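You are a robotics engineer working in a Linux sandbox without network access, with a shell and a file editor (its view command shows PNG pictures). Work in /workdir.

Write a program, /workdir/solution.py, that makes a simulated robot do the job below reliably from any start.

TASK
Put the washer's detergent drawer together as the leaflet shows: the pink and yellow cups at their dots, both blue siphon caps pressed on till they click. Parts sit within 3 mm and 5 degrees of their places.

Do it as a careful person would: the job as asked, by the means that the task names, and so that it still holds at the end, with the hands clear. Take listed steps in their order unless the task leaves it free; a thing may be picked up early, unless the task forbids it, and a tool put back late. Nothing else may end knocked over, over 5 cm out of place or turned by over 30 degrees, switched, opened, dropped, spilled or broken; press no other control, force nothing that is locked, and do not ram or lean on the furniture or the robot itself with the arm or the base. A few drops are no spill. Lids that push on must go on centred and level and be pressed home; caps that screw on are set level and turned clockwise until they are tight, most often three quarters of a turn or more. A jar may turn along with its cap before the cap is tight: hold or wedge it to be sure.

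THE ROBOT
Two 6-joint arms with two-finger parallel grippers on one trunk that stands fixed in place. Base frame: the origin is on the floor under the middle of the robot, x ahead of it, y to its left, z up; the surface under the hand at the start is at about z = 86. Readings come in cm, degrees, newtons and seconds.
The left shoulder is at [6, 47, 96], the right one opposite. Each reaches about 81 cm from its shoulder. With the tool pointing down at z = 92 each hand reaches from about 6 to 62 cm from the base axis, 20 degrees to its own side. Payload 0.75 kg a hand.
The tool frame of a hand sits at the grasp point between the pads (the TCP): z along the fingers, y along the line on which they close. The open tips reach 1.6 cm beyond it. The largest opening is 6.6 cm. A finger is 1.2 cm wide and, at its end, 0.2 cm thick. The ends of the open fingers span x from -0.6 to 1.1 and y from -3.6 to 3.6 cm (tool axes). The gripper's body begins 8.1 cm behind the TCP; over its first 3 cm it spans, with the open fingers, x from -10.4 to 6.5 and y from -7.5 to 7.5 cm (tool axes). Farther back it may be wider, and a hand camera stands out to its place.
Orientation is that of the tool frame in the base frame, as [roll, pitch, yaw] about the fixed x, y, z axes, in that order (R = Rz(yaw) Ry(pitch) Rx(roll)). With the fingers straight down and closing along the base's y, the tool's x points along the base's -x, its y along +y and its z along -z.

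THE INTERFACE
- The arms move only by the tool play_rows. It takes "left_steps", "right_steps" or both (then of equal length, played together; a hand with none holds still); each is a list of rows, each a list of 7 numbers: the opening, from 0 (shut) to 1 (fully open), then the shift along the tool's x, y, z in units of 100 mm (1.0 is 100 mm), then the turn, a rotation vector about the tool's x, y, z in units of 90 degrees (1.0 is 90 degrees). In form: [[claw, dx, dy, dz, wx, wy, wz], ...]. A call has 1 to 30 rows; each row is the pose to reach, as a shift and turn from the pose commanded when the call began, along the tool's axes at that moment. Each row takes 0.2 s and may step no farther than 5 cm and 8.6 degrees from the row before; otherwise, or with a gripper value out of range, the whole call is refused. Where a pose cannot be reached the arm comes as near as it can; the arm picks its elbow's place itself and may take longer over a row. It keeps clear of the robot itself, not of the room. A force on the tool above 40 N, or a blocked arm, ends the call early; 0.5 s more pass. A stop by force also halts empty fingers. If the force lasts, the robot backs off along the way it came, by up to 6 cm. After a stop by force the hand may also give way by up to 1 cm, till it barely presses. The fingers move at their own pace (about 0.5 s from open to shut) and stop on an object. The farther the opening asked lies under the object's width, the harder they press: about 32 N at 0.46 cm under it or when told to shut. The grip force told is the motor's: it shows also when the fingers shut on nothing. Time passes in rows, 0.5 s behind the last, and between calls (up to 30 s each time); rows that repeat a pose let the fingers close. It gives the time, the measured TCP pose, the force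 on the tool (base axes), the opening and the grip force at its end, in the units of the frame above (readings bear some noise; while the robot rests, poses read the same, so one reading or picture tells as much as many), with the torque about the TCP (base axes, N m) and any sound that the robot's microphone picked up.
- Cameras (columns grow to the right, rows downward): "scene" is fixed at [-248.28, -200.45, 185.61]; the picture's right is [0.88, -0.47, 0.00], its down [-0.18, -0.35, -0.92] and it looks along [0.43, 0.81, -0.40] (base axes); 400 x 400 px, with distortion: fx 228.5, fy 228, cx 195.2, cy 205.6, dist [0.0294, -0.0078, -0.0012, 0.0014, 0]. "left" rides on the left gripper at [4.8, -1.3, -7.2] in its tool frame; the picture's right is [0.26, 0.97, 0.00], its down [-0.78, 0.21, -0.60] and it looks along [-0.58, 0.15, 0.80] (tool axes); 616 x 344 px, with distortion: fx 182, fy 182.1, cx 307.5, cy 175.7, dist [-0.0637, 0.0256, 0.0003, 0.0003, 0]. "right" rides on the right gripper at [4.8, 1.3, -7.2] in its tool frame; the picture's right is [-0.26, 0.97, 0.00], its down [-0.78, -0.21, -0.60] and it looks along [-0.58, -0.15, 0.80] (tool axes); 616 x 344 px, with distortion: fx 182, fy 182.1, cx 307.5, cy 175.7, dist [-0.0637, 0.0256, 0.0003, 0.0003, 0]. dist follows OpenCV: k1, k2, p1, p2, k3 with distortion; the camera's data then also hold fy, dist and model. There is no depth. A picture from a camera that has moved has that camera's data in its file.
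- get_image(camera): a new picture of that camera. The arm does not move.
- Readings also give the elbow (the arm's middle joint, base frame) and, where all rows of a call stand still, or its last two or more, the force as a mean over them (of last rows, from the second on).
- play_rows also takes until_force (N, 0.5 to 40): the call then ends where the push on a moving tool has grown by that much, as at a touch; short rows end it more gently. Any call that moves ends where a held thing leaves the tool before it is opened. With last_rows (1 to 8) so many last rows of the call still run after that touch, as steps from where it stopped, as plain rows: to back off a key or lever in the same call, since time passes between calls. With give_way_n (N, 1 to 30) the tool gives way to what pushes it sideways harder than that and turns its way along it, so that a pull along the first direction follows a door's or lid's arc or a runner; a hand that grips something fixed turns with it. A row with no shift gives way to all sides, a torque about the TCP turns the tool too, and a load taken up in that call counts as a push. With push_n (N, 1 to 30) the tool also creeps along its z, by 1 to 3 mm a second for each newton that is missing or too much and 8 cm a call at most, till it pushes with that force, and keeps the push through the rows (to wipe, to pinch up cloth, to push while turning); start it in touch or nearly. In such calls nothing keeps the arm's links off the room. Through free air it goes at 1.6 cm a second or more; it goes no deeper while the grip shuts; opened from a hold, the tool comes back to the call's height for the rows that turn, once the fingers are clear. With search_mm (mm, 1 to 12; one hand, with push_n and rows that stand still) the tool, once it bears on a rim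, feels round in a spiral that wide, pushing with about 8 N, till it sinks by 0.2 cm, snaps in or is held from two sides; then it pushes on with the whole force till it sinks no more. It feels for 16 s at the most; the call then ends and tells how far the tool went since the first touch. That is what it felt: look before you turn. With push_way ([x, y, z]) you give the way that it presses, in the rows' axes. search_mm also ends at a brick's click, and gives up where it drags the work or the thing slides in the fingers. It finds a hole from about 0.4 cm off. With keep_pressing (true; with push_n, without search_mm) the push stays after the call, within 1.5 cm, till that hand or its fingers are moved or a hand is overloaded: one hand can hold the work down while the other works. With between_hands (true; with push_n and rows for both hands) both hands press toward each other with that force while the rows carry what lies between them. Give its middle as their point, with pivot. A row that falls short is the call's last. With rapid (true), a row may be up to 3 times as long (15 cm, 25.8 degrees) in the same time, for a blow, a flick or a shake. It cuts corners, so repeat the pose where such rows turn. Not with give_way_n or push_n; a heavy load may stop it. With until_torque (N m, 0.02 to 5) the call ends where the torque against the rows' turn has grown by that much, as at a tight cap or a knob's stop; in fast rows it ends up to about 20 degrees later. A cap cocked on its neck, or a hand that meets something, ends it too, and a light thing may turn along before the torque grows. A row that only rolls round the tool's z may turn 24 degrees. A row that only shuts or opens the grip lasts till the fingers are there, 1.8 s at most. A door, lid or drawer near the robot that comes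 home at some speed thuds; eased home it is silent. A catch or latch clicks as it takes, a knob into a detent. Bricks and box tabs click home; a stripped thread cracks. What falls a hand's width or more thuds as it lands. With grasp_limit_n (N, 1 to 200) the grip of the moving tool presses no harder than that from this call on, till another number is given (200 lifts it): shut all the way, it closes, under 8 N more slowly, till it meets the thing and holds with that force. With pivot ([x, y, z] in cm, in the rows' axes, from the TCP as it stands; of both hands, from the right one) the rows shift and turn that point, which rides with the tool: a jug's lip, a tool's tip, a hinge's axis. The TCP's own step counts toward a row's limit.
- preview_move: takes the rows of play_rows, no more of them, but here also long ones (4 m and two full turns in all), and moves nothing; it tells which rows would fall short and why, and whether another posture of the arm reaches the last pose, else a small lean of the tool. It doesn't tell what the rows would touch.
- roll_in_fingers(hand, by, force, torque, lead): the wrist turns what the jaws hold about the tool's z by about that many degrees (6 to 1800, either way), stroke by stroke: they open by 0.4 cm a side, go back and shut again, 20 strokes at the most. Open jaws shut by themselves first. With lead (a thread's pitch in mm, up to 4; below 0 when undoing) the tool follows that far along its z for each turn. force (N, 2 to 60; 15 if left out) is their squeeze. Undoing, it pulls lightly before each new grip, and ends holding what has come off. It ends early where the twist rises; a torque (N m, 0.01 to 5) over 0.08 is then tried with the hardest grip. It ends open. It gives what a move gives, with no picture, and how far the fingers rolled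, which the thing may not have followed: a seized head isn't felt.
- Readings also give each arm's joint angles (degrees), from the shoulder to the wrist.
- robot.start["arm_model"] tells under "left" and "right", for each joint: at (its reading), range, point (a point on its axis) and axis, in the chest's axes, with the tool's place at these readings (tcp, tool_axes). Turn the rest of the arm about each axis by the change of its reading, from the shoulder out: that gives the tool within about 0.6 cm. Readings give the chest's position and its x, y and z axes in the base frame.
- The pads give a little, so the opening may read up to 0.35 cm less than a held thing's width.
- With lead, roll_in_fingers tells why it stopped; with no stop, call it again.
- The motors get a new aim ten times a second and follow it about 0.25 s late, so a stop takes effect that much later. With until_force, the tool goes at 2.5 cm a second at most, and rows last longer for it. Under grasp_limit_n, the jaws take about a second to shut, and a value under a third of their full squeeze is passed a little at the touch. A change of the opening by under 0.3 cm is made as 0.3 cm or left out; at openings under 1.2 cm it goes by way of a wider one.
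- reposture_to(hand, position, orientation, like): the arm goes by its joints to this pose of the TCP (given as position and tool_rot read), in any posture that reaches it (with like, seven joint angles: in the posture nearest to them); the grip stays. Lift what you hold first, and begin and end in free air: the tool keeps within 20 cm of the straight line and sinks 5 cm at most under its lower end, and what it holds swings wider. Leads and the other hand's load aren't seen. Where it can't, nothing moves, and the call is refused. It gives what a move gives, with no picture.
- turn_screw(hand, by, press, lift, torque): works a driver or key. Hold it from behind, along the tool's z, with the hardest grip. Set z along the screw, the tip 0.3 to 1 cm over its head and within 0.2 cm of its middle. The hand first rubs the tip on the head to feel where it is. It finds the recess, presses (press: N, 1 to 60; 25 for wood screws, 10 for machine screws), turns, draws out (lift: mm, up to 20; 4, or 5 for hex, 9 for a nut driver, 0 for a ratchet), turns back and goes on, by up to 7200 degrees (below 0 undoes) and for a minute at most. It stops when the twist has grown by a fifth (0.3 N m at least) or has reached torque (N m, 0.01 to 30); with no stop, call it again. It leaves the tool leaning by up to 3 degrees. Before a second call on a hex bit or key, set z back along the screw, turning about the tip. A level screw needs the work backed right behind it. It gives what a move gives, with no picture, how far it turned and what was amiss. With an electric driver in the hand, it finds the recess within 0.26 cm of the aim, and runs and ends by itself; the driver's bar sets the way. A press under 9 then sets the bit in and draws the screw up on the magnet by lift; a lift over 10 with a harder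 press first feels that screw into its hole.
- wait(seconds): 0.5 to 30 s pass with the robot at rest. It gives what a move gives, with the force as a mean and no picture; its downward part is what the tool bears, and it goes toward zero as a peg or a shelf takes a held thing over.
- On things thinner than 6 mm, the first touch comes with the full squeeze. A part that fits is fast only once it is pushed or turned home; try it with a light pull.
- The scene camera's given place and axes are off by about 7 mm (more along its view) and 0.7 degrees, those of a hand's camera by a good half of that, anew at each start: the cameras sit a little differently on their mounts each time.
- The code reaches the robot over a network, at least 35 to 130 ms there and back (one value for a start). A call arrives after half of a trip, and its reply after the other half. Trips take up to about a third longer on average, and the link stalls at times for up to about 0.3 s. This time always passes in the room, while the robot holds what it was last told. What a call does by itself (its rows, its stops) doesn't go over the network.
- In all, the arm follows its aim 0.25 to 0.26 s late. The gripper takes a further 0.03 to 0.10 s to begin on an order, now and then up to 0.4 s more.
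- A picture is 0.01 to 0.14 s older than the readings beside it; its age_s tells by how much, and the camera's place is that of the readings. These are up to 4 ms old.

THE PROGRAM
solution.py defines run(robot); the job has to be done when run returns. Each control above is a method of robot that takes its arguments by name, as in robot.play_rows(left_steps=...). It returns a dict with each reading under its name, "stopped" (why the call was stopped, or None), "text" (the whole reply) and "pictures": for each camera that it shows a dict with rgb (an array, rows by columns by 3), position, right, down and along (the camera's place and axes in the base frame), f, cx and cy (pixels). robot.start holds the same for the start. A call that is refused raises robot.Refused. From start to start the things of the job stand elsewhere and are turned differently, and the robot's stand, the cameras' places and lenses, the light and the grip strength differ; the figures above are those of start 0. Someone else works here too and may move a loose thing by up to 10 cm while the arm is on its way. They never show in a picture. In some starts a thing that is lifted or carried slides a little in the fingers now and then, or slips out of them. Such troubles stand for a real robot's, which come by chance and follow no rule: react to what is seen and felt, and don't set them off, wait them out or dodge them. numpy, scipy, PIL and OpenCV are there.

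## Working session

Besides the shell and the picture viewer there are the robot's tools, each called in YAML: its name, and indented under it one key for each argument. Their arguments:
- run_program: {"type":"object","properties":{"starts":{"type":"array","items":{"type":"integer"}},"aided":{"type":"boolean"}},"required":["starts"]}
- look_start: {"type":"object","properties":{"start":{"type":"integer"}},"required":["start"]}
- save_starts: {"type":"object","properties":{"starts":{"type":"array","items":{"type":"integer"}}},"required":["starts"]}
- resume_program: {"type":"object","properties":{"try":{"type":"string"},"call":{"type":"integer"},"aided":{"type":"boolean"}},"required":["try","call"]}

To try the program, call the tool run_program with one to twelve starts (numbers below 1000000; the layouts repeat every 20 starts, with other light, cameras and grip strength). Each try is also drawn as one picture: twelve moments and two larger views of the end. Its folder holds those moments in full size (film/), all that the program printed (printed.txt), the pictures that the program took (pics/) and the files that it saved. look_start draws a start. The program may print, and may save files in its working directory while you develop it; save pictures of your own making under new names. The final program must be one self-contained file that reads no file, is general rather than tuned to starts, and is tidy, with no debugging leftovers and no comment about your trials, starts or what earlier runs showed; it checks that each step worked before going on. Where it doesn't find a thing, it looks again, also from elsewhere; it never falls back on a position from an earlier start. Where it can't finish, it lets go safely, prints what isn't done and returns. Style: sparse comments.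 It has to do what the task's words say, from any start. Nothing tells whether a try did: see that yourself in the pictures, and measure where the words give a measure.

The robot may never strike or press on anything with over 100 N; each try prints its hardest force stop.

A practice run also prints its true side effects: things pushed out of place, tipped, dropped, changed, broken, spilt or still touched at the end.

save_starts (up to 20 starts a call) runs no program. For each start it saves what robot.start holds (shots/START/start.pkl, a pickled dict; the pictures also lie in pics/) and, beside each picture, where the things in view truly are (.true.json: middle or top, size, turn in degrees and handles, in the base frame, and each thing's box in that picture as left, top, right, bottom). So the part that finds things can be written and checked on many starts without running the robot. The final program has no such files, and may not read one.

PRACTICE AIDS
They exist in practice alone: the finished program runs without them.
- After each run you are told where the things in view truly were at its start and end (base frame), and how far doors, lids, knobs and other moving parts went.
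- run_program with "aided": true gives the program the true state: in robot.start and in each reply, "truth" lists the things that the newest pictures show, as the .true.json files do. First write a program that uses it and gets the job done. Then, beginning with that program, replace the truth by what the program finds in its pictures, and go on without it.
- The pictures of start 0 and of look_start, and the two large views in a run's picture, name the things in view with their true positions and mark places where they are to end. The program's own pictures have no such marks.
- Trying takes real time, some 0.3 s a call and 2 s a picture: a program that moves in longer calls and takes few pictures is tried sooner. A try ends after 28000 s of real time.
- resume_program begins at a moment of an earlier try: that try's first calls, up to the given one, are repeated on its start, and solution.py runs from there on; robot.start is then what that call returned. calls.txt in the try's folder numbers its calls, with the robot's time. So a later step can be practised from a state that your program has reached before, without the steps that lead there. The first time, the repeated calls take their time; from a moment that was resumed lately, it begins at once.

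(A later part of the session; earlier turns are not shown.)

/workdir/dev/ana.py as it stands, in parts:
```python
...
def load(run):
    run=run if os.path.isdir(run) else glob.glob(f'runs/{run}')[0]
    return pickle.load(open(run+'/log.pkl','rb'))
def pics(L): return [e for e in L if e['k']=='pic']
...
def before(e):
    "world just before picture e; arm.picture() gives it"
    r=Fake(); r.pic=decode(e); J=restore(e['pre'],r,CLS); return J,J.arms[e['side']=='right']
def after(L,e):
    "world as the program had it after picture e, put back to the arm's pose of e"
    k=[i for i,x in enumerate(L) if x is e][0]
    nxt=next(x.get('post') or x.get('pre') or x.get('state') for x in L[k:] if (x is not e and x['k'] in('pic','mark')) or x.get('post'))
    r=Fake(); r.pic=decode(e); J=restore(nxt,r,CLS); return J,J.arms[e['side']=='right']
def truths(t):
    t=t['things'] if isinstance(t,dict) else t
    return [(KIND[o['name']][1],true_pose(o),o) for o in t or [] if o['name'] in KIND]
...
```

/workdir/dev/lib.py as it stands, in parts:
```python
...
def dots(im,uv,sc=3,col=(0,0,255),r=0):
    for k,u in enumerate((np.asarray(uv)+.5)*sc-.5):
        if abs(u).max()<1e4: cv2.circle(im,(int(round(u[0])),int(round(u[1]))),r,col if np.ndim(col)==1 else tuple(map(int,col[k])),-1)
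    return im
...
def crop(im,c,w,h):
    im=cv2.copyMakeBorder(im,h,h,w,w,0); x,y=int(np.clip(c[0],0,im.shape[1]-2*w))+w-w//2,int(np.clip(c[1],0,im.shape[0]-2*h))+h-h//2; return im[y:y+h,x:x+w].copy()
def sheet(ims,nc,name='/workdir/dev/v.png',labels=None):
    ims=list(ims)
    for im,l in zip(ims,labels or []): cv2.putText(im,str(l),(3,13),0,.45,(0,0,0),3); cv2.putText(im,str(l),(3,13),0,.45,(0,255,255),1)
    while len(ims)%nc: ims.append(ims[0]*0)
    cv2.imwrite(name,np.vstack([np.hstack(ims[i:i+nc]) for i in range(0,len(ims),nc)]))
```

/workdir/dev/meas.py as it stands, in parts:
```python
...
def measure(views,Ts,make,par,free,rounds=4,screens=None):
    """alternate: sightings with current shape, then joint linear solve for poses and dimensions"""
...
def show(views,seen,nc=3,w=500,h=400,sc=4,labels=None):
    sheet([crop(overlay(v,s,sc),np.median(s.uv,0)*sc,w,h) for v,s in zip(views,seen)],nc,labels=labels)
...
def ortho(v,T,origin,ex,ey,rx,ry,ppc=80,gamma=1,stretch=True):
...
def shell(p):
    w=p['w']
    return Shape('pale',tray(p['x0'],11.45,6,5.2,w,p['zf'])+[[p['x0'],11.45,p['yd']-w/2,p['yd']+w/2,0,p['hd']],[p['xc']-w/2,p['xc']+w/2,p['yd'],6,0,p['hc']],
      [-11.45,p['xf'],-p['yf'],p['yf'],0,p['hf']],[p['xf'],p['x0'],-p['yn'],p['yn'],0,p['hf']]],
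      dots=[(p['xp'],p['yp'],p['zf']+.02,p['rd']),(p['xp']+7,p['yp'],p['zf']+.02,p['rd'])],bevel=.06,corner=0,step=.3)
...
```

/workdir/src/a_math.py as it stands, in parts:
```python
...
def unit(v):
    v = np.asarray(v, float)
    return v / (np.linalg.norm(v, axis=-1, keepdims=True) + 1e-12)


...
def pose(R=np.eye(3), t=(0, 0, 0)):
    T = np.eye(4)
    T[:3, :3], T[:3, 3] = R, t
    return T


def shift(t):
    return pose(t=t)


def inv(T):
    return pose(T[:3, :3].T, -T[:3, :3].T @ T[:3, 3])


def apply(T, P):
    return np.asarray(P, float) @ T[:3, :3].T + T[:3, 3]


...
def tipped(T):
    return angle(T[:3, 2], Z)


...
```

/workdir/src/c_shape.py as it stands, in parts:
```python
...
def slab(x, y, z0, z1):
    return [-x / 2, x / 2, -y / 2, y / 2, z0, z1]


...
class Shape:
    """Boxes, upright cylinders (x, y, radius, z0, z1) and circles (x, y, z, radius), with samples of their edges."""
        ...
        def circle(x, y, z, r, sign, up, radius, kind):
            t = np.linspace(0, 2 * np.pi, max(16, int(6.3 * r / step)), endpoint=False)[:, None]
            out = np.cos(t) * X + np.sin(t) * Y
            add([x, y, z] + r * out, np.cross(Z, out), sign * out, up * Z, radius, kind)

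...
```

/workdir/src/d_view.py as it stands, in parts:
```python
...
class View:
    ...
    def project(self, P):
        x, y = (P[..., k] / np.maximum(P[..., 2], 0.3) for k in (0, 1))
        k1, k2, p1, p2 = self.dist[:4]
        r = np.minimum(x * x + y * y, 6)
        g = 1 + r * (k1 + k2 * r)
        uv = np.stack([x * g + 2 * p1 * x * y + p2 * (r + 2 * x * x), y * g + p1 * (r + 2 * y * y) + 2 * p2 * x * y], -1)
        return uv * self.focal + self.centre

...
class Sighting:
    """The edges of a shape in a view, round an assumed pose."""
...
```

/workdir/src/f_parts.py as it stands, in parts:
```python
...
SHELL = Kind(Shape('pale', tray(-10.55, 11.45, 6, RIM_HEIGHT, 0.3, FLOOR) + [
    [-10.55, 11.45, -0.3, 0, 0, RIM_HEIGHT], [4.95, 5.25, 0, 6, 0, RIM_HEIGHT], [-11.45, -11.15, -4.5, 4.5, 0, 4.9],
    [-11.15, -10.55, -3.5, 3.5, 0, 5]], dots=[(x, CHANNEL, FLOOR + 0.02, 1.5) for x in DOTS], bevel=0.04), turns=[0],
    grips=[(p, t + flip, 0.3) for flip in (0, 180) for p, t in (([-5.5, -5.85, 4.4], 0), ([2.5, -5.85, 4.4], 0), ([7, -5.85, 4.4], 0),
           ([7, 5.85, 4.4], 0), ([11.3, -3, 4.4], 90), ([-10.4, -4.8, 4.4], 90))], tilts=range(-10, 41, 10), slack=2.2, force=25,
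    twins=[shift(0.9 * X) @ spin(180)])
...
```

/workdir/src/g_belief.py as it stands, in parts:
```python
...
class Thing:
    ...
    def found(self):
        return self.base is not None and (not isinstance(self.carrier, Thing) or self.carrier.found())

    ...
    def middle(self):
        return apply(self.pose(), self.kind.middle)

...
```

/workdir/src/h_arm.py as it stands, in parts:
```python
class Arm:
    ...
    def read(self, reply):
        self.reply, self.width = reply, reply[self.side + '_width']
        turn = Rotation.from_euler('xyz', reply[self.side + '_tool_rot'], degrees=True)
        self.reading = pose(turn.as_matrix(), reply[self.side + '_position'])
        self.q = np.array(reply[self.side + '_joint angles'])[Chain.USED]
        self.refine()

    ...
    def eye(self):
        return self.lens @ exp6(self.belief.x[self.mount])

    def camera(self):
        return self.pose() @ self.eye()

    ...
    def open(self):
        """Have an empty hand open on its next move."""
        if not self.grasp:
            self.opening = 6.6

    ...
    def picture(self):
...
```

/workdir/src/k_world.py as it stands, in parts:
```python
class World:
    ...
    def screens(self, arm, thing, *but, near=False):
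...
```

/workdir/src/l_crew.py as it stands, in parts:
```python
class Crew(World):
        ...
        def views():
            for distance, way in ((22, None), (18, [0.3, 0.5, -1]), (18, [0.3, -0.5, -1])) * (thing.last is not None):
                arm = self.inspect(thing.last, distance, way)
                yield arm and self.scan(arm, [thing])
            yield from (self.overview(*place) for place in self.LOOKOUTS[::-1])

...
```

View /workdir/dev/v.png

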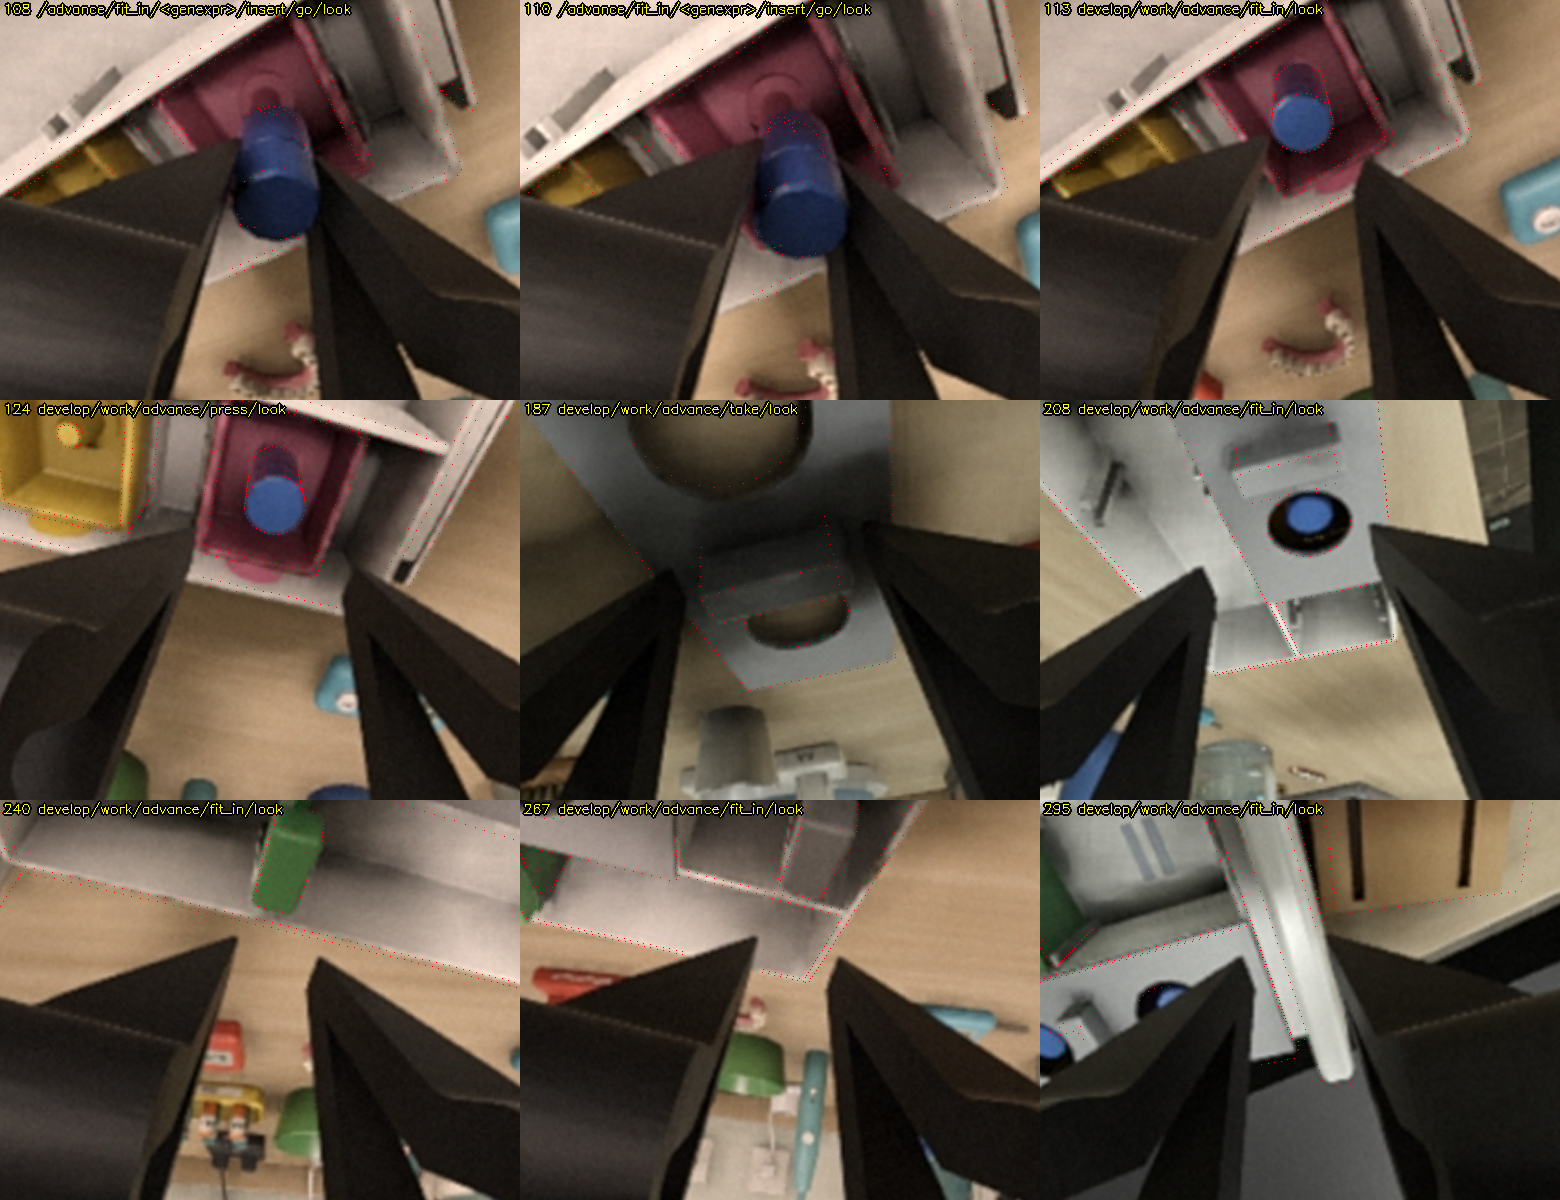

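```bash
cd /workdir && export OMP_NUM_THREADS=1 && cat > dev/n.sh <<'E'
#!/bin/bash
# usage: n.sh RUN [pattern]  -> compact notes
grep -E "${2:-.}" runs/$1/notes.txt | grep -Ev "^(left_|right_|time_s|left joints|right joints|chest|heard)" | sed 's/  */ /g; s/\[ /[/g; s/ \]/]/g; s/\b0\././g' | cut -c1-${3:-150}
E
chmod +x dev/n.sh; dev/n.sh 014_start19 "PLAN|GO|SEATED|ress|TROUBLE|END|LOCATE|REPLY|width"
cat > dev/rel.py <<'E'
# believed vs true pose of the worked part in the shell frame, at insertion looks
exec(open('dev/ana.py').read())
for run in sys.argv[2:]:
    L=load(run)
    for e in pics(L):
        if 'scores' not in e or not e['truth']: continue
        names=[n for n in e['scores'] if n.startswith(sys.argv[1])]
        if not names or 'shell' not in e['scores']: continue
        J,arm=after(L,e); t=J.things[names[0]]; tr=e['truth']
        S=[T for k,T,o in truths(tr) if k is SHELL]
        if not S or not t.found() or not J.shell.found(): continue
        b=apply(inv(J.shell.pose()),t.middle())
        c=min([(np.linalg.norm(apply(inv(S[0]),o['centre'])-b),i,apply(inv(S[0]),o['centre']),o['tilt']) for i,(k,T,o) in enumerate(truths(tr)) if k is t.kind] or [None])
        if c: print(run,e['n'],t.name,e['tag'].split('/')[-2],'believed',b.round(2),'true',c[2].round(2),'tilt',round(tipped(t.pose()),1),c[3])
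E
python3 dev/rel.py cap 014_start5 014_start19
```

```text
[19] PLAN pink pink .78 left 10 4.60 None
[26] width 4.52 4.60 12.10
[33] GO pink [5.67 -1. 1.] miss [.18 -.13 -.24 -.5 .17 -.03] F [-4.4 2. -1.3]
[35] GO pink [5.67 -1. 1.] miss [.17 .04 -.19 .07 .2 -.05] F [5.2 -3.5 .3]
[37] GO pink [5.67 -1. 1.] miss [.15 .03 -.16 -.03 .12 -.09] F [4.8 -2.1 -.4]
[39] GO pink [4.87 -1. 1.] miss [.1 -.02 -.15 .17 .2 .02] F [4.5 -2.1 .1]
[41] GO pink [3.97 .9 .] miss [-.02 -.15 -.08 -.83 .08 .14] F [3.8 -1.6 -1.3]
[43] GO pink [1.5 . .] miss [.01 .09 .17 .35 -.23 .2] F [1.3 .7 .2]
[45] GO pink [0 0 0] miss [-.02 .27 .1 2.42 -.05 .08] F [1.2 .7 3.6]
[48] SEATED pink [-.06 .12 .04 2. -.43 .16]
[48] PLAN yellow yellow 1.87 left 20 4.60 None
[55] width 4.52 4.60 12.80
[62] GO yellow [5.67 -1. 1.] miss [-.02 .06 -.28 -.39 .1 -.23] F [-5.3 2.3 -1.]
[64] GO yellow [5.67 -1. 1.] miss [.03 . -.1 -.17 .05 .] F [5.1 -4.2 1.2]
[66] GO yellow [4.87 -1. 1.] miss [. .03 .1 -.07 .05 .01] F [5.9 -3.4 .8]
[68] GO yellow [3.97 .9 .] miss [.02 -.2 -.41 -.77 -1.24 -.46] F [4.5 -3. -.4]
[70] GO yellow [1.5 . .] miss [-.05 .01 -.15 -.34 -.33 .09] F [1. -.1 .7]
[72] GO yellow [0 0 0] miss [-.02 .12 .11 -.01 -.46 .07] F [.2 1.4 4.7]
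[75] SEATED yellow [.01 .03 .04 1.63 -.8 .29]
[77] END cap 1 -1 51.07 .98
[77] PLAN cap 1 cap 1 3.37 left 55 1.90 [41.75 15.03]
[89] width 1.80 1.90 12.80
[99] PLAN cap 1 cap 1 .45 left 10 1.90 None
[108] width 1.80 1.90 12.20
[115] GO cap 1 [2.6 -1. 1.] miss [-.05 .01 -.12 .19 -.31 -.04] F [4. -1.9 .6]
[117] GO cap 1 [0 0 0] miss [.36 .37 -.1 2.76 -3.4 -.73] F [.6 -.6 1.3]
[120] SEATED cap 1 [.07 .09 .01 3.69 -.51 -.11]
[120] MARK press cap 1
[120] press left .33 10.00
[122] look ['press', 'expect'] shell .51 [.03 -.01 .11 -.02 .02 .05]
[123] look ['advance', 'press'] cap 1 .46 [-.21 -.22 .22 -1.62 3.67 .31]
[126] pressed 12 [.25 -.11 .1] time_s: 179.0
[127] REPLY None ['heard: snap']
[127] pressed 30 [.71 -.29 -.03] time_s: 181.6
[131] look ['advance', 'press'] shell .53 [.34 .5 .06 .82 -.38 -.46] cap 1 .55 [-.15 .62 .1 -.85 .94 -.26]
[133] END cap 2 1 53.71 .96
[133] PLAN cap 2 cap 2 6.59 left 55 1.90 [37.36 7.05]
[145] width 1.84 1.90 11.10
[156] PLAN cap 2 cap 2 1.09 left 20 1.90 None
[165] width 1.84 1.90 12.00
[172] GO cap 2 [2.6 -1. 1.] miss [-.03 -.03 -.07 .29 -.31 .13] F [2.4 -1.5 .5]
[174] GO cap 2 [0 0 0] miss [.13 .09 -. .23 -.17 .08] F [.5 .9 3.1]
[177] SEATED cap 2 [-.04 -.01 .23 1.65 1.68 .]
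[177] MARK press cap 2
[177] press left 1.12 20.00
[179] look ['press', 'expect'] shell .30 [-.03 .02 .06 .11 .03 -.05]
[179] TROUBLE the shell is not where it was
[184] LOCATE shell 0 .61
014_start5 108 cap 1 go believed [-6.21  2.98  5.56] true [-6.3  2.9  5.9] tilt 1.4 0
014_start5 110 cap 1 go believed [-6.06  3.49  4.45] true [-6.3  3.2  4.9] tilt 4.3 1
014_start5 113 cap 1 fit_in believed [-6.16  2.85  3.23] true [-6.1  2.9  3.1] tilt 1.2 0
014_start5 124 cap 1 press believed [-6.11  2.87  2.98] true [-6.1  2.8  3. ] tilt 2.1 0
014_start5 139 cap 2 go believed [0.85 2.87 5.7 ] true [1.  2.9 5.9] tilt 0.6 0
014_start5 141 cap 2 go believed [0.82 2.87 2.99] true [1.  2.9 3.2] tilt 0.1 1
014_start5 144 cap 2 fit_in believed [0.89 2.96 3.09] true [1.  2.9 3.1] tilt 0.8 0
014_start5 155 cap 2 press believed [0.95 2.96 3.18] true [0.8 2.9 3. ] tilt 2.2 0
014_start19 115 cap 1 go believed [-6.21  2.85  5.53] true [-6.37  2.58  6.  ] tilt 0.3 6
014_start19 117 cap 1 go believed [-5.9   3.14  2.95] true [-6.32  2.69  3.5 ] tilt 3.9 6
014_start19 120 cap 1 fit_in believed [-6.14  2.79  3.06] true [-6.2   2.88  3.1 ] tilt 3.3 0
014_start19 131 cap 1 press believed [-6.28  2.79  3.32] true [-6.04  2.85  3.  ] tilt 3.6 0
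014_start19 172 cap 2 go believed [0.81 2.81 5.58] true [0.69 2.74 5.7 ] tilt 0.1 1
014_start19 174 cap 2 go believed [0.97 2.94 3.05] true [0.8  2.83 3.1 ] tilt 0.2 1
014_start19 177 cap 2 fit_in believed [0.82 2.8  3.28] true [0.81 2.93 3.1 ] tilt 2.0 0
```

```bash
cd /workdir && export OMP_NUM_THREADS=1 && cat > dev/zoom.py <<'E'
# usage: zoom.py NAME half scale RUN:n ... -> crops round a thing, with and without overlay
exec(open('dev/ana.py').read())
name,half,sc=sys.argv[1],int(sys.argv[2]),float(sys.argv[3]); ims=[];lab=[]; cache={}
for a in sys.argv[4:]:
    run,n=a.split(':'); L=cache.setdefault(run,None) or load(run); cache[run]=L
    e=next(e for e in pics(L) if e['n']==int(n)); J,arm=after(L,e); A=before(e)[1]; v=A.picture(); arm.q=A.q
    nm=next((k for k in e.get('scores',{}) if k.startswith(name)),name); t=J.things[nm]
    c=v.project(apply(inv(arm.camera()),t.middle()))*sc; w=int(2*half*sc)
    im=big(v,sc,0.7); dots(im,Sighting(v,t.kind.shape,inv(arm.camera())@t.pose(),J.screens(arm,t,near=True)).uv,sc,(0,0,255),1 if sc>3 else 0)
    ims.append(crop(im,c,w,w)); lab.append(f"{a[4:]} {e.get('scores',{}).get(nm) or 0:.2f}")
sheet(ims,min(len(ims),max(1,1600//w)),labels=lab)
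E
python3 dev/zoom.py cap 36 5.5 014_start5:71 014_start5:98 014_start5:100 014_start5:103 014_start5:108 014_start5:124 014_start19:105 014_start19:107 014_start19:110 014_start19:115 014_start19:120 014_start19:131 2>&1 | tail -3; dev/n.sh 014_start19 "^\[(9[0-9]|10[0-9]|11[0-5])\] look" ; python3 - <<'E'
import pickle
L=pickle.load(open('/workdir/runs/014_start19/log.pkl','rb'))
for e in L:
    if e['k']=='pic' and 86<e['n']<116: print(e['n'],[(o['centre'],o['size'],o['tilt'],o['foot_top_z']) for o in e['truth'] if o['name']=='siphon cap' and o['centre'][1]>9])
E
```

```text
  File "/workdir/dev/zoom.py", line 6, in <module>
    e=next(e for e in pics(L) if e['n']==int(n)); J,arm=after(L,e); A=before(e)[1]; v=A.picture(); arm.q=A.q
StopIteration
[91] look ['work', 'advance'] cap 1 .70 [-.02 -.05 -.06 -.37 .52 .07]
[94] look ['advance', 'set_down'] cap 1 .63 [-.06 -.01 -.02 -.07 .37 .02]
[99] look ['set_down', 'expect'] cap 1 .71 [.5 -.05 -.1 -.24 -.37 1.63]
[101] look ['take', 'expect'] cap 1 .70 [.51 .09 -.05 .07 -.36 -2.82]
[103] look ['take', 'expect'] cap 1 .65 [.05 .12 .19 .28 .07 -6.34]
[105] look ['advance', 'take'] cap 1 .70 [.14 .04 .17 .01 -.12 -1.12]
[107] look ['advance', 'take'] cap 1 .62 [.05 .04 .06 .01 .03 -.3]
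[110] look ['work', 'advance'] cap 1 .60 [-.01 -.05 -.03 .08 -.27 -.01]
[112] look ['fit_in', 'expect'] shell .45 [-.19 .05 -.02 -.12 .56 -.27]
[113] look ['advance', 'fit_in'] cap 1 .59 [. -.05 -.23 -6.62 -.94 .2]
[115] look ['insert', 'go'] shell .48 [.07 .06 -.01 .04 -.02 .1] cap 1 .59 [.01 .02 .01 .3 -.2 -.11]
88 [([37.8, 12.0, 86.9], [1.9, 1.9, 3.7], 90, [86.0, 87.9])]
91 [([37.8, 12.4, 89.9], [1.9, 1.9, 3.7], 89, [88.6, 91.1])]
94 [([42.0, 14.8, 90.8], [1.9, 1.9, 3.7], 15, [88.7, 92.9])]
99 [([41.4, 14.2, 87.8], [1.9, 1.9, 3.7], 0, [86.0, 89.7])]
101 [([41.4, 14.2, 87.8], [1.9, 1.9, 3.7], 0, [86.0, 89.7])]
103 [([41.4, 14.2, 87.8], [1.9, 1.9, 3.7], 0, [86.0, 89.7])]
105 [([41.4, 14.2, 87.8], [1.9, 1.9, 3.7], 0, [86.0, 89.7])]
107 [([41.4, 14.2, 87.8], [1.9, 1.9, 3.7], 0, [86.0, 89.7])]
110 [([41.5, 14.3, 90.7], [1.9, 1.9, 3.7], 0, [88.9, 92.6])]
112 [([56.2, 23.5, 95.2], [1.9, 1.9, 3.7], 1, [93.3, 97.0])]
113 [([56.2, 23.5, 95.2], [1.9, 1.9, 3.7], 1, [93.3, 97.0])]
115 [([56.0, 23.3, 92.0], [1.9, 1.9, 3.7], 6, [90.0, 93.9])]
```

```bash
cd /workdir && export OMP_NUM_THREADS=1 && python3 dev/zoom.py cap 36 5.5 014_start5:100 014_start5:103 014_start5:106 014_start5:108 014_start5:124 014_start19:107 014_start19:110 014_start19:113 014_start19:115 014_start19:120 014_start19:123 014_start19:131 2>&1 | tail -3
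```

```text
(no output)
```

View /workdir/dev/v.png

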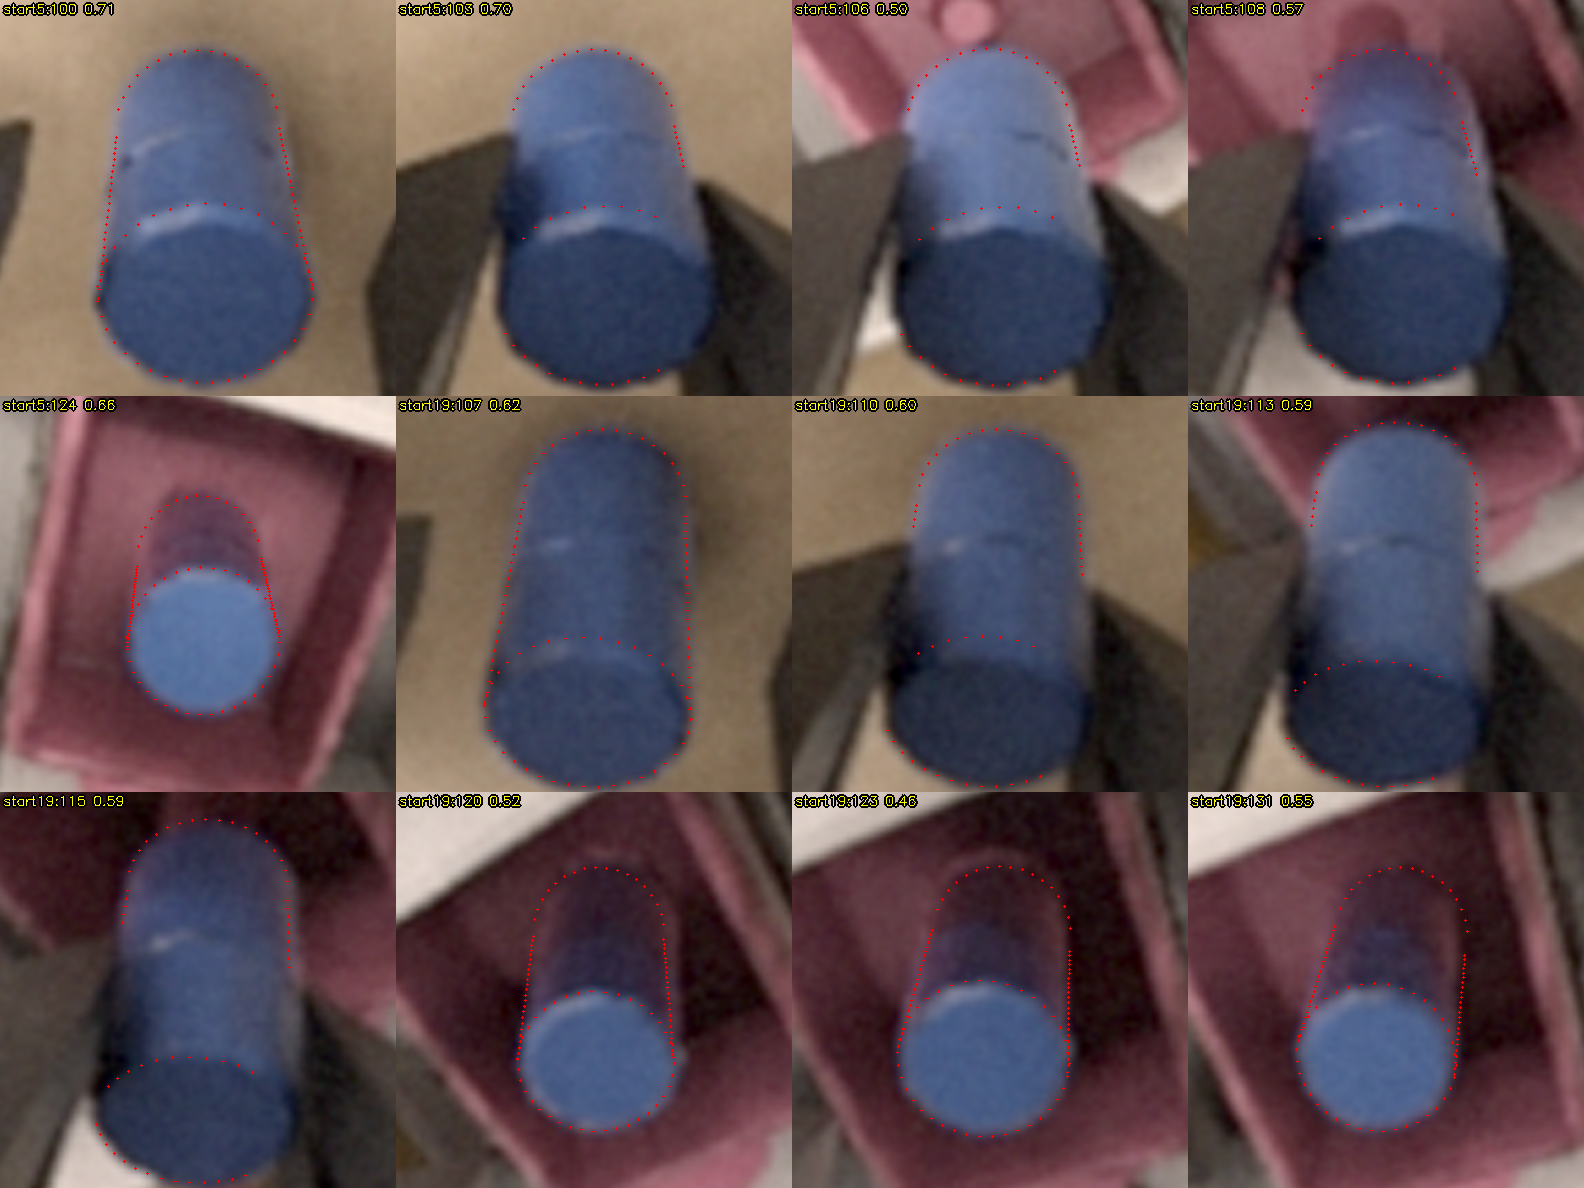

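```bash
cd /workdir && export OMP_NUM_THREADS=1 && dev/n.sh 014_start5 "^\[(7[0-9]|8[0-9])\] look" 50; dev/n.sh 014_start19 "^\[(7[6-9]|8[0-9]|13[3-9]|14[0-9])\] look" 50; cat dev/meas.py | head -60
```

```text
[72] look ['orient', 'expect'] cap 1 .70 [-.11 -.9
[75] look ['take', 'expect'] cap 1 .83 [-.39 .17 -
[77] look ['take', 'expect'] cap 1 .78 [.06 .17 -.
[79] look ['advance', 'take'] cap 1 .79 [.04 .17 -
[81] look ['advance', 'take'] cap 1 .79 [.01 .21 -
[83] look ['advance', 'take'] cap 1 .79 [.01 .2 -.
[86] look ['work', 'advance'] cap 1 .88 [.01 -.02 
[89] look ['advance', 'set_down'] cap 1 .81 [-.02 
[77] look ['orient', 'expect'] cap 1 .60 [-.06 .07
[80] look ['take', 'expect'] cap 1 .62 [.06 .07 .2
[82] look ['take', 'expect'] cap 1 .61 [.05 -. .09
[84] look ['advance', 'take'] cap 1 .63 [.1 .02 .0
[86] look ['advance', 'take'] cap 1 .64 [-.03 .07 
[88] look ['advance', 'take'] cap 1 .63 [-.04 .08 
[133] look ['orient', 'expect'] cap 2 .56 [-.05 .4
[136] look ['take', 'expect'] cap 2 .61 [.12 -.06 
[138] look ['take', 'expect'] cap 2 .66 [-.02 -.01
[140] look ['advance', 'take'] cap 2 .77 [.04 .03 
[142] look ['advance', 'take'] cap 2 .72 [-.04 -.1
[144] look ['advance', 'take'] cap 2 .79 [-.02 -.1
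[147] look ['work', 'advance'] cap 2 .68 [-.01 -.0
exec(open('dev/lib.py').read())
from scipy.optimize import least_squares
_,OFF=pickle.load(open('dev/fing.pkl','rb'))
def masked(L,key):
    for v in L.values():
        k=v.side[0]+str(key); v.mount=exp6(OFF[k]) if k in OFF else np.eye(4)
        T=inv(v.lens@v.mount); v.cover([apply(T,h) for h in Fingers(v.width).hulls]); v.T=v.T@v.mount
    return L
def measure(views,Ts,make,par,free,rounds=4,screens=None):
    """alternate: sightings with current shape, then joint linear solve for poses and dimensions"""
    par=dict(par); screens=screens or [()]*len(views)
    for it in range(rounds):
        sh=make(par); seen=[]; rows=[]; n=len(free)
        Hs=np.zeros((n+6*len(views),)*2); gs=np.zeros(len(Hs))
        var=[make({**par,k:par[k]+.002}) for k in free]
        for i,(v,T) in enumerate(zip(views,Ts)):
            sn=Sighting(v,sh,T,[(T@S,b) for S,b in screens[i]]); R=4 if it<rounds-2 else 2; sn.scan(R); seen.append(sn)
            P=sh.edges[sn.index,:3]; Jd=np.zeros((sn.count,n))
            for k,s2 in enumerate(var):
                if len(s2.edges)==len(sh.edges): dP=s2.edges[sn.index,:3]-P; dP+= (s2.edges[sn.index,12]-sh.edges[sn.index,12])[:,None]*0
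                else:
                    from scipy.spatial import cKDTree
                    dP=s2.edges[cKDTree(s2.edges[:,:12]).query(sh.edges[sn.index,:12])[1],:3]-P
                Jd[:,k]=(sn.J[:,:3]*dP).sum(1)/.002
                if len(s2.edges)==len(sh.edges): Jd[:,k]+=(sh.edges[sn.index,13]==1)*(s2.edges[sn.index,12]-sh.edges[sn.index,12])/.002*np.linalg.norm(sn.J[:,:3],axis=1)
            rows.append(np.hstack([Jd,sn.J]))
        x=np.zeros(len(Hs))
        for wd in (R*.6,R*.4,.8,.7):
            Hs[:]=np.diag(np.r_[[30]*n,[3,3,3,.2,.2,.2]*len(views)]); gs[:]=0
            for i,(sn,J) in enumerate(zip(seen,rows)):
                ix=np.r_[:n,n+6*i:n+6*i+6]; pull=sn.strength*np.exp(-.5*((sn.offset-(J@x[ix])[:,None])/wd)**2); k=np.arange(sn.count),pull.argmax(1); w=pull[k]*sn.weight; sn.met=pull[k]
                Hs[np.ix_(ix,ix)]+=J.T@(w[:,None]*J); gs[ix]+=J.T@(w*sn.offset[k])
            x=np.linalg.solve(Hs,gs)
        for k,d in zip(free,x): par[k]+=d
        Ts=[T@exp6(x[n+6*i:][:6]) for i,T in enumerate(Ts)]
    sd=np.sqrt(np.diag(np.linalg.inv(Hs)))[:n]
    print({k:f'{par[k]:.2f}~{s:.2f}' for k,s in zip(free,sd)},[round(float(np.average(s.met,weights=s.weight)),2) for s in seen])
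    return par,Ts,seen
def show(views,seen,nc=3,w=500,h=400,sc=4,labels=None):
    sheet([crop(overlay(v,s,sc),np.median(s.uv,0)*sc,w,h) for v,s in zip(views,seen)],nc,labels=labels)
def start(views,W,sh,sig=(1.2,1.2,.6,2,2,3)):
    out=[]
    for v in views:
        r=fit(v,sh,inv(v.T)@W,np.diag(np.square(sig))); out.append(r[0] if r else inv(v.T)@W)
    return out
def at(x,y,yaw,z=86): return pose(rot(Z,yaw),(x,y,z))
def ortho(v,T,origin,ex,ey,rx,ry,ppc=80,gamma=1,stretch=True):
    xs=np.arange(rx[0],rx[1],1/ppc); ys=np.arange(ry[1],ry[0],-1/ppc)
    P=np.array(origin)+xs[None,:,None]*np.array(ex)+ys[:,None,None]*np.array(ey)
    uv=v.project(apply(T,P)).astype(np.float32); im=cv2.remap(v.rgb[...,::-1].copy(),uv[...,0],uv[...,1],cv2.INTER_CUBIC)
    if stretch:
        lo,hi=np.percentile(im[im>50] if (im>50).any() else im,(1,99.5)); im=(np.clip((im-lo*.8)/(hi-lo*.8),0,1)*255).astype(np.uint8)
    for x in np.arange(np.ceil(rx[0]*2)/2,rx[1],.5):
        u=int(round((x-rx[0])*ppc))
        if x%(1 if ppc>40 else 2)==0: cv2.putText(im,f'{x:.0f}',(u-5,26),0,0.4,(0,0,255),1)
        for y in np.arange(np.ceil(ry[0]*2)/2,ry[1],.5):
            if ppc>40 or (x%2==0 and y%2==0): cv2.drawMarker(im,(u,int(round((ry[1]-y)*ppc))),(0,0,255),0,5 if x%1==0 and y%1==0 else 2,1)
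    for y in range(int(np.ceil(ry[0])),int(ry[1])+1): cv2.putText(im,str(y),(0,int((ry[1]-y)*ppc)+4),0,0.4,(0,0,255),1)
    return im
def shell(p):
```

```bash
cd /workdir && export OMP_NUM_THREADS=1 && python3 dev/zoom.py cap 40 5 014_start5:72 014_start5:77 014_start5:83 014_start5:86 014_start19:77 014_start19:88 014_start19:133 014_start19:144 2>&1 | tail -3
```

```text
(no output)
```

View /workdir/dev/v.png

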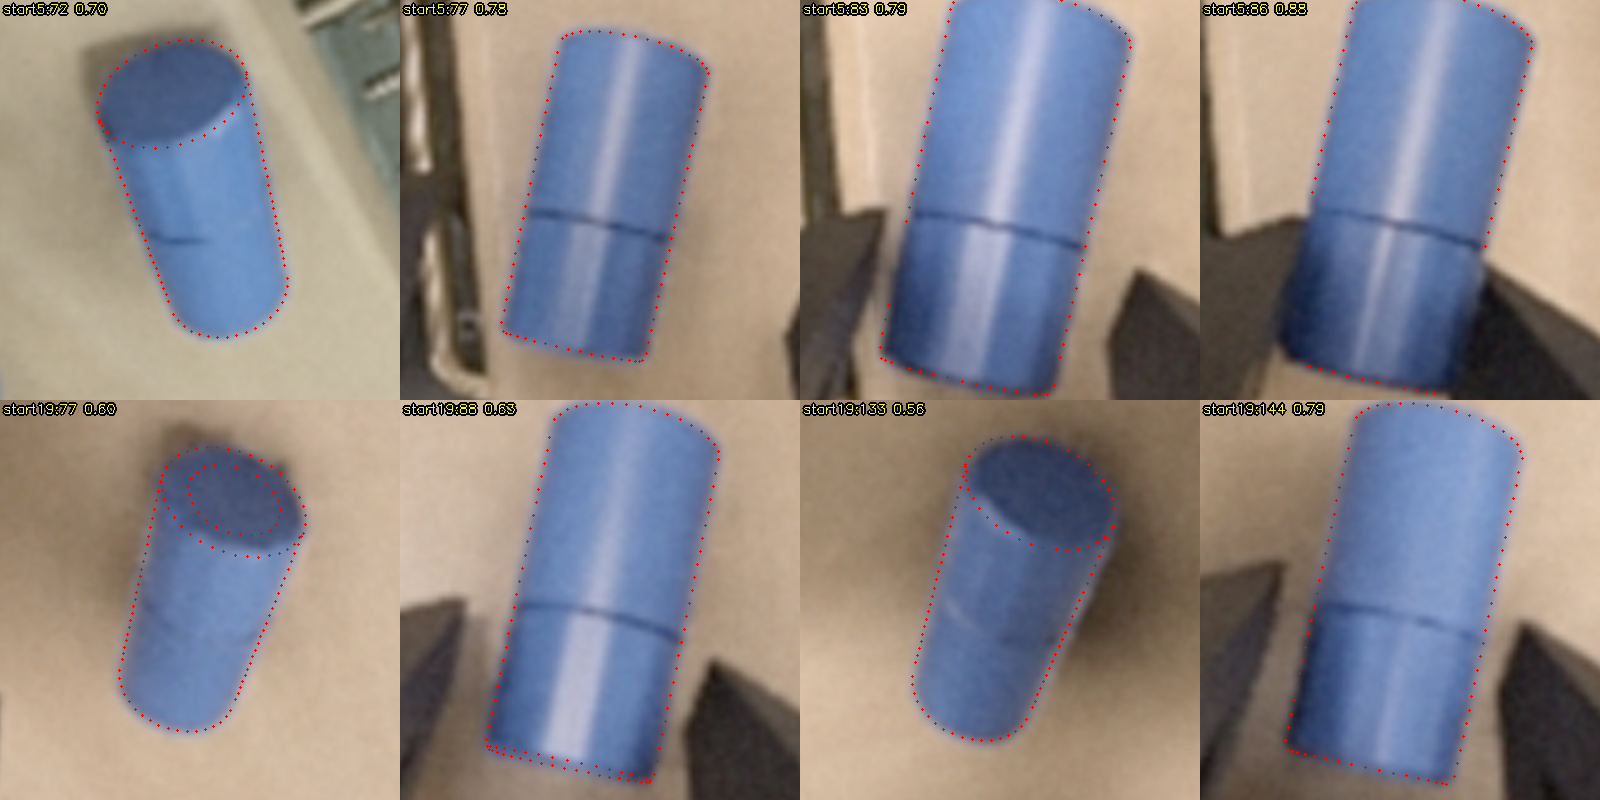

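```bash
cd /workdir && export OMP_NUM_THREADS=1 && cat > dev/t10.py <<'E'
exec(open('dev/ana.py').read())
ims=[]
for run,n in (('014_start5',98),('014_start5',100),('014_start5',103),('014_start5',130),('014_start19',107),('014_start5',124)):
    L=load(run); e=next(e for e in pics(L) if e['n']>=n); J,arm=after(L,e); A=before(e)[1]; v=A.picture(); arm.q=A.q
    t=J.things[next(k for k in e['scores'] if k.startswith('cap'))]
    T=inv(arm.camera())@t.pose(); eye=inv(T)[:3,3]; ey=unit(eye*[1,1,0]); ex=np.cross(ey,Z)
    print(e['n'],eye.round(1),t.pose()[:3,3].round(2),[o['centre'] for o in e['truth'] if o['name']=='siphon cap'])
    im=ortho(v,T,[0,0,3.7],ex,ey,(-1.5,1.5),(-1.5,1.5),160); cv2.circle(im,(240,240),152,(0,255,0),1); ims.append(im[:480,:480])
sheet(ims,3)
E
python3 dev/t10.py
```

```text
98 [ 1.6 -4.5 13.3] [25.06  6.8  85.98] [[31.5, 8.3, 87.8], [26.0, 6.7, 87.8]]
100 [ 1.5 -4.6 11.1] [25.07  6.8  85.98] [[31.5, 8.3, 87.8], [26.0, 6.7, 87.8]]
103 [ 1.6 -4.6 11. ] [25.11  6.91 88.86] [[31.5, 8.3, 87.8], [26.0, 6.8, 90.8]]
130 [ 4.5  1.5 11.2] [30.5   8.21 85.99] [[31.5, 8.3, 87.8], [44.3, 18.9, 89.0]]
107 [ 1.2 -6.2 10.3] [41.86 14.74 86.  ] [[38.0, 6.4, 86.9], [41.4, 14.2, 87.8]]
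124 [ 3.9 -2.  15.8] [43.3  19.2  87.23] [[31.5, 8.3, 87.8], [44.3, 18.9, 89.0]]
```

View /workdir/dev/v.png

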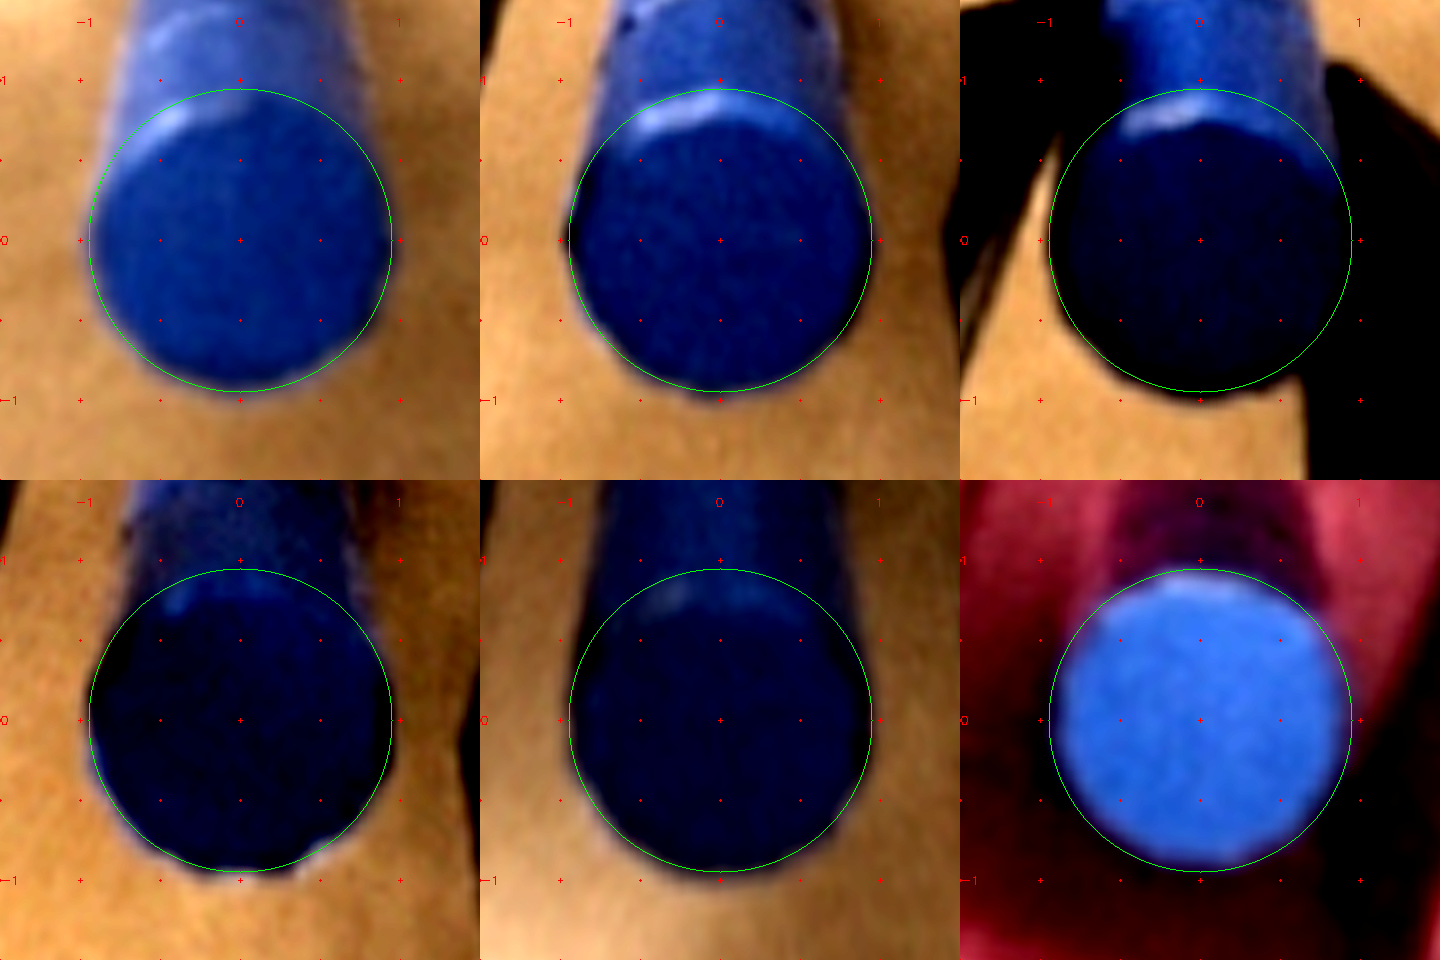

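```bash
cd /workdir && export OMP_NUM_THREADS=1 && cat > dev/t11.py <<'E'
exec(open('dev/ana.py').read())
for run in ('014_start5','014_start19'):
    L=load(run)
    for i,e in enumerate(L):
        if e['k']=='move' and 'push_n' in e['kw']:
            r=e['reply']; print(run,e['n'],e['kw']['push_n'],r.get('heard'),r['left_position'],r['left_tool_rot'],r['left_wrist_force'],[ (k,v) for k,v in r.items() if 'push' in k or 'note' in k])
        if e['k']=='pic' and 'press' in e['tag']: print('   ',e['n'],[(o['centre'],o['yaw']) for o in e['truth'] if 'shell' in o['name']])
L=load('014_start5'); views=[];Ts=[];W=[]
for e in pics(L):
    if 'cover' in e.get('scores',{}) and e['n'] in (182,184,186,187,190,193,195,208):
        J,arm=after(L,e); A=before(e)[1]; v=A.picture(); arm.q=A.q; views.append(v); Ts.append(inv(arm.camera())@J.things['cover'].pose()); W.append(e['n'])
print(W)
mk=lambda p: Shape('pale',[slab(p['L'],p['W'],p['z0'],0.9),slab(p['t'],p['w'],0.9,p['h'])],holes=[(x,0,0.9,p['r'],1) for x in (-3.5,3.5)],bevel=[0.03,0.08])
par,Ts,seen=measure(views,[T@shift(-0.15*Z) for T in Ts],mk,dict(L=15.7,W=6.2,z0=.7,t=1.2,w=3.6,h=2.4,r=1.65),['L','W','z0','t','w','h','r'],6)
show(views,seen,4,400,400,2.5,W)
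E
python3 dev/t11.py
```

```text
    115 [([41.2, 13.0, 88.6], -90.0)]
    116 [([41.2, 13.0, 88.6], -90.0)]
014_start5 119 12 None [44.34, 18.35, 92.58] [-177.4, 3.4, -177.4] [-1.0, 1.2, 13.0] []
014_start5 120 30 snap [44.6, 18.2, 92.48] [-176.4, 4.8, -177.3] [-5.6, 4.8, 31.8] []
    124 [([41.5, 12.8, 88.6], -90.0)]
    146 [([41.5, 12.8, 88.6], -90.0)]
    147 [([41.5, 12.8, 88.6], -90.0)]
014_start5 150 12 None [44.37, 11.02, 92.52] [-175.2, -0.4, -132.0] [-0.2, 0.7, 11.6] []
014_start5 151 30 snap [44.74, 10.75, 92.45] [-172.7, -0.3, -131.9] [-6.5, 4.8, 32.5] []
    155 [([42.0, 12.3, 88.6], -90.0)]
    122 [([54.0, 16.7, 88.6], -83.0)]
    123 [([54.0, 16.7, 88.6], -83.0)]
014_start19 126 12 None [56.68, 22.9, 92.65] [178.8, 11.6, 146.6] [-0.4, 0.5, 12.8] []
014_start19 127 30 snap [57.13, 22.72, 92.52] [178.4, 14.2, 146.5] [-7.9, 3.9, 29.0] []
    131 [([54.5, 16.5, 88.6], -84.0)]
    179 [([54.2, 16.2, 88.6], -84.0)]
[187, 190, 193, 195, 208]
{'L': '15.85~0.08', 'W': '6.12~0.03', 'z0': '0.70~0.18', 't': '1.31~0.02', 'w': '3.33~0.03', 'h': '2.28~0.02', 'r': '1.59~0.01'} [0.7, 0.76, 0.65, 0.64, 0.65]
```

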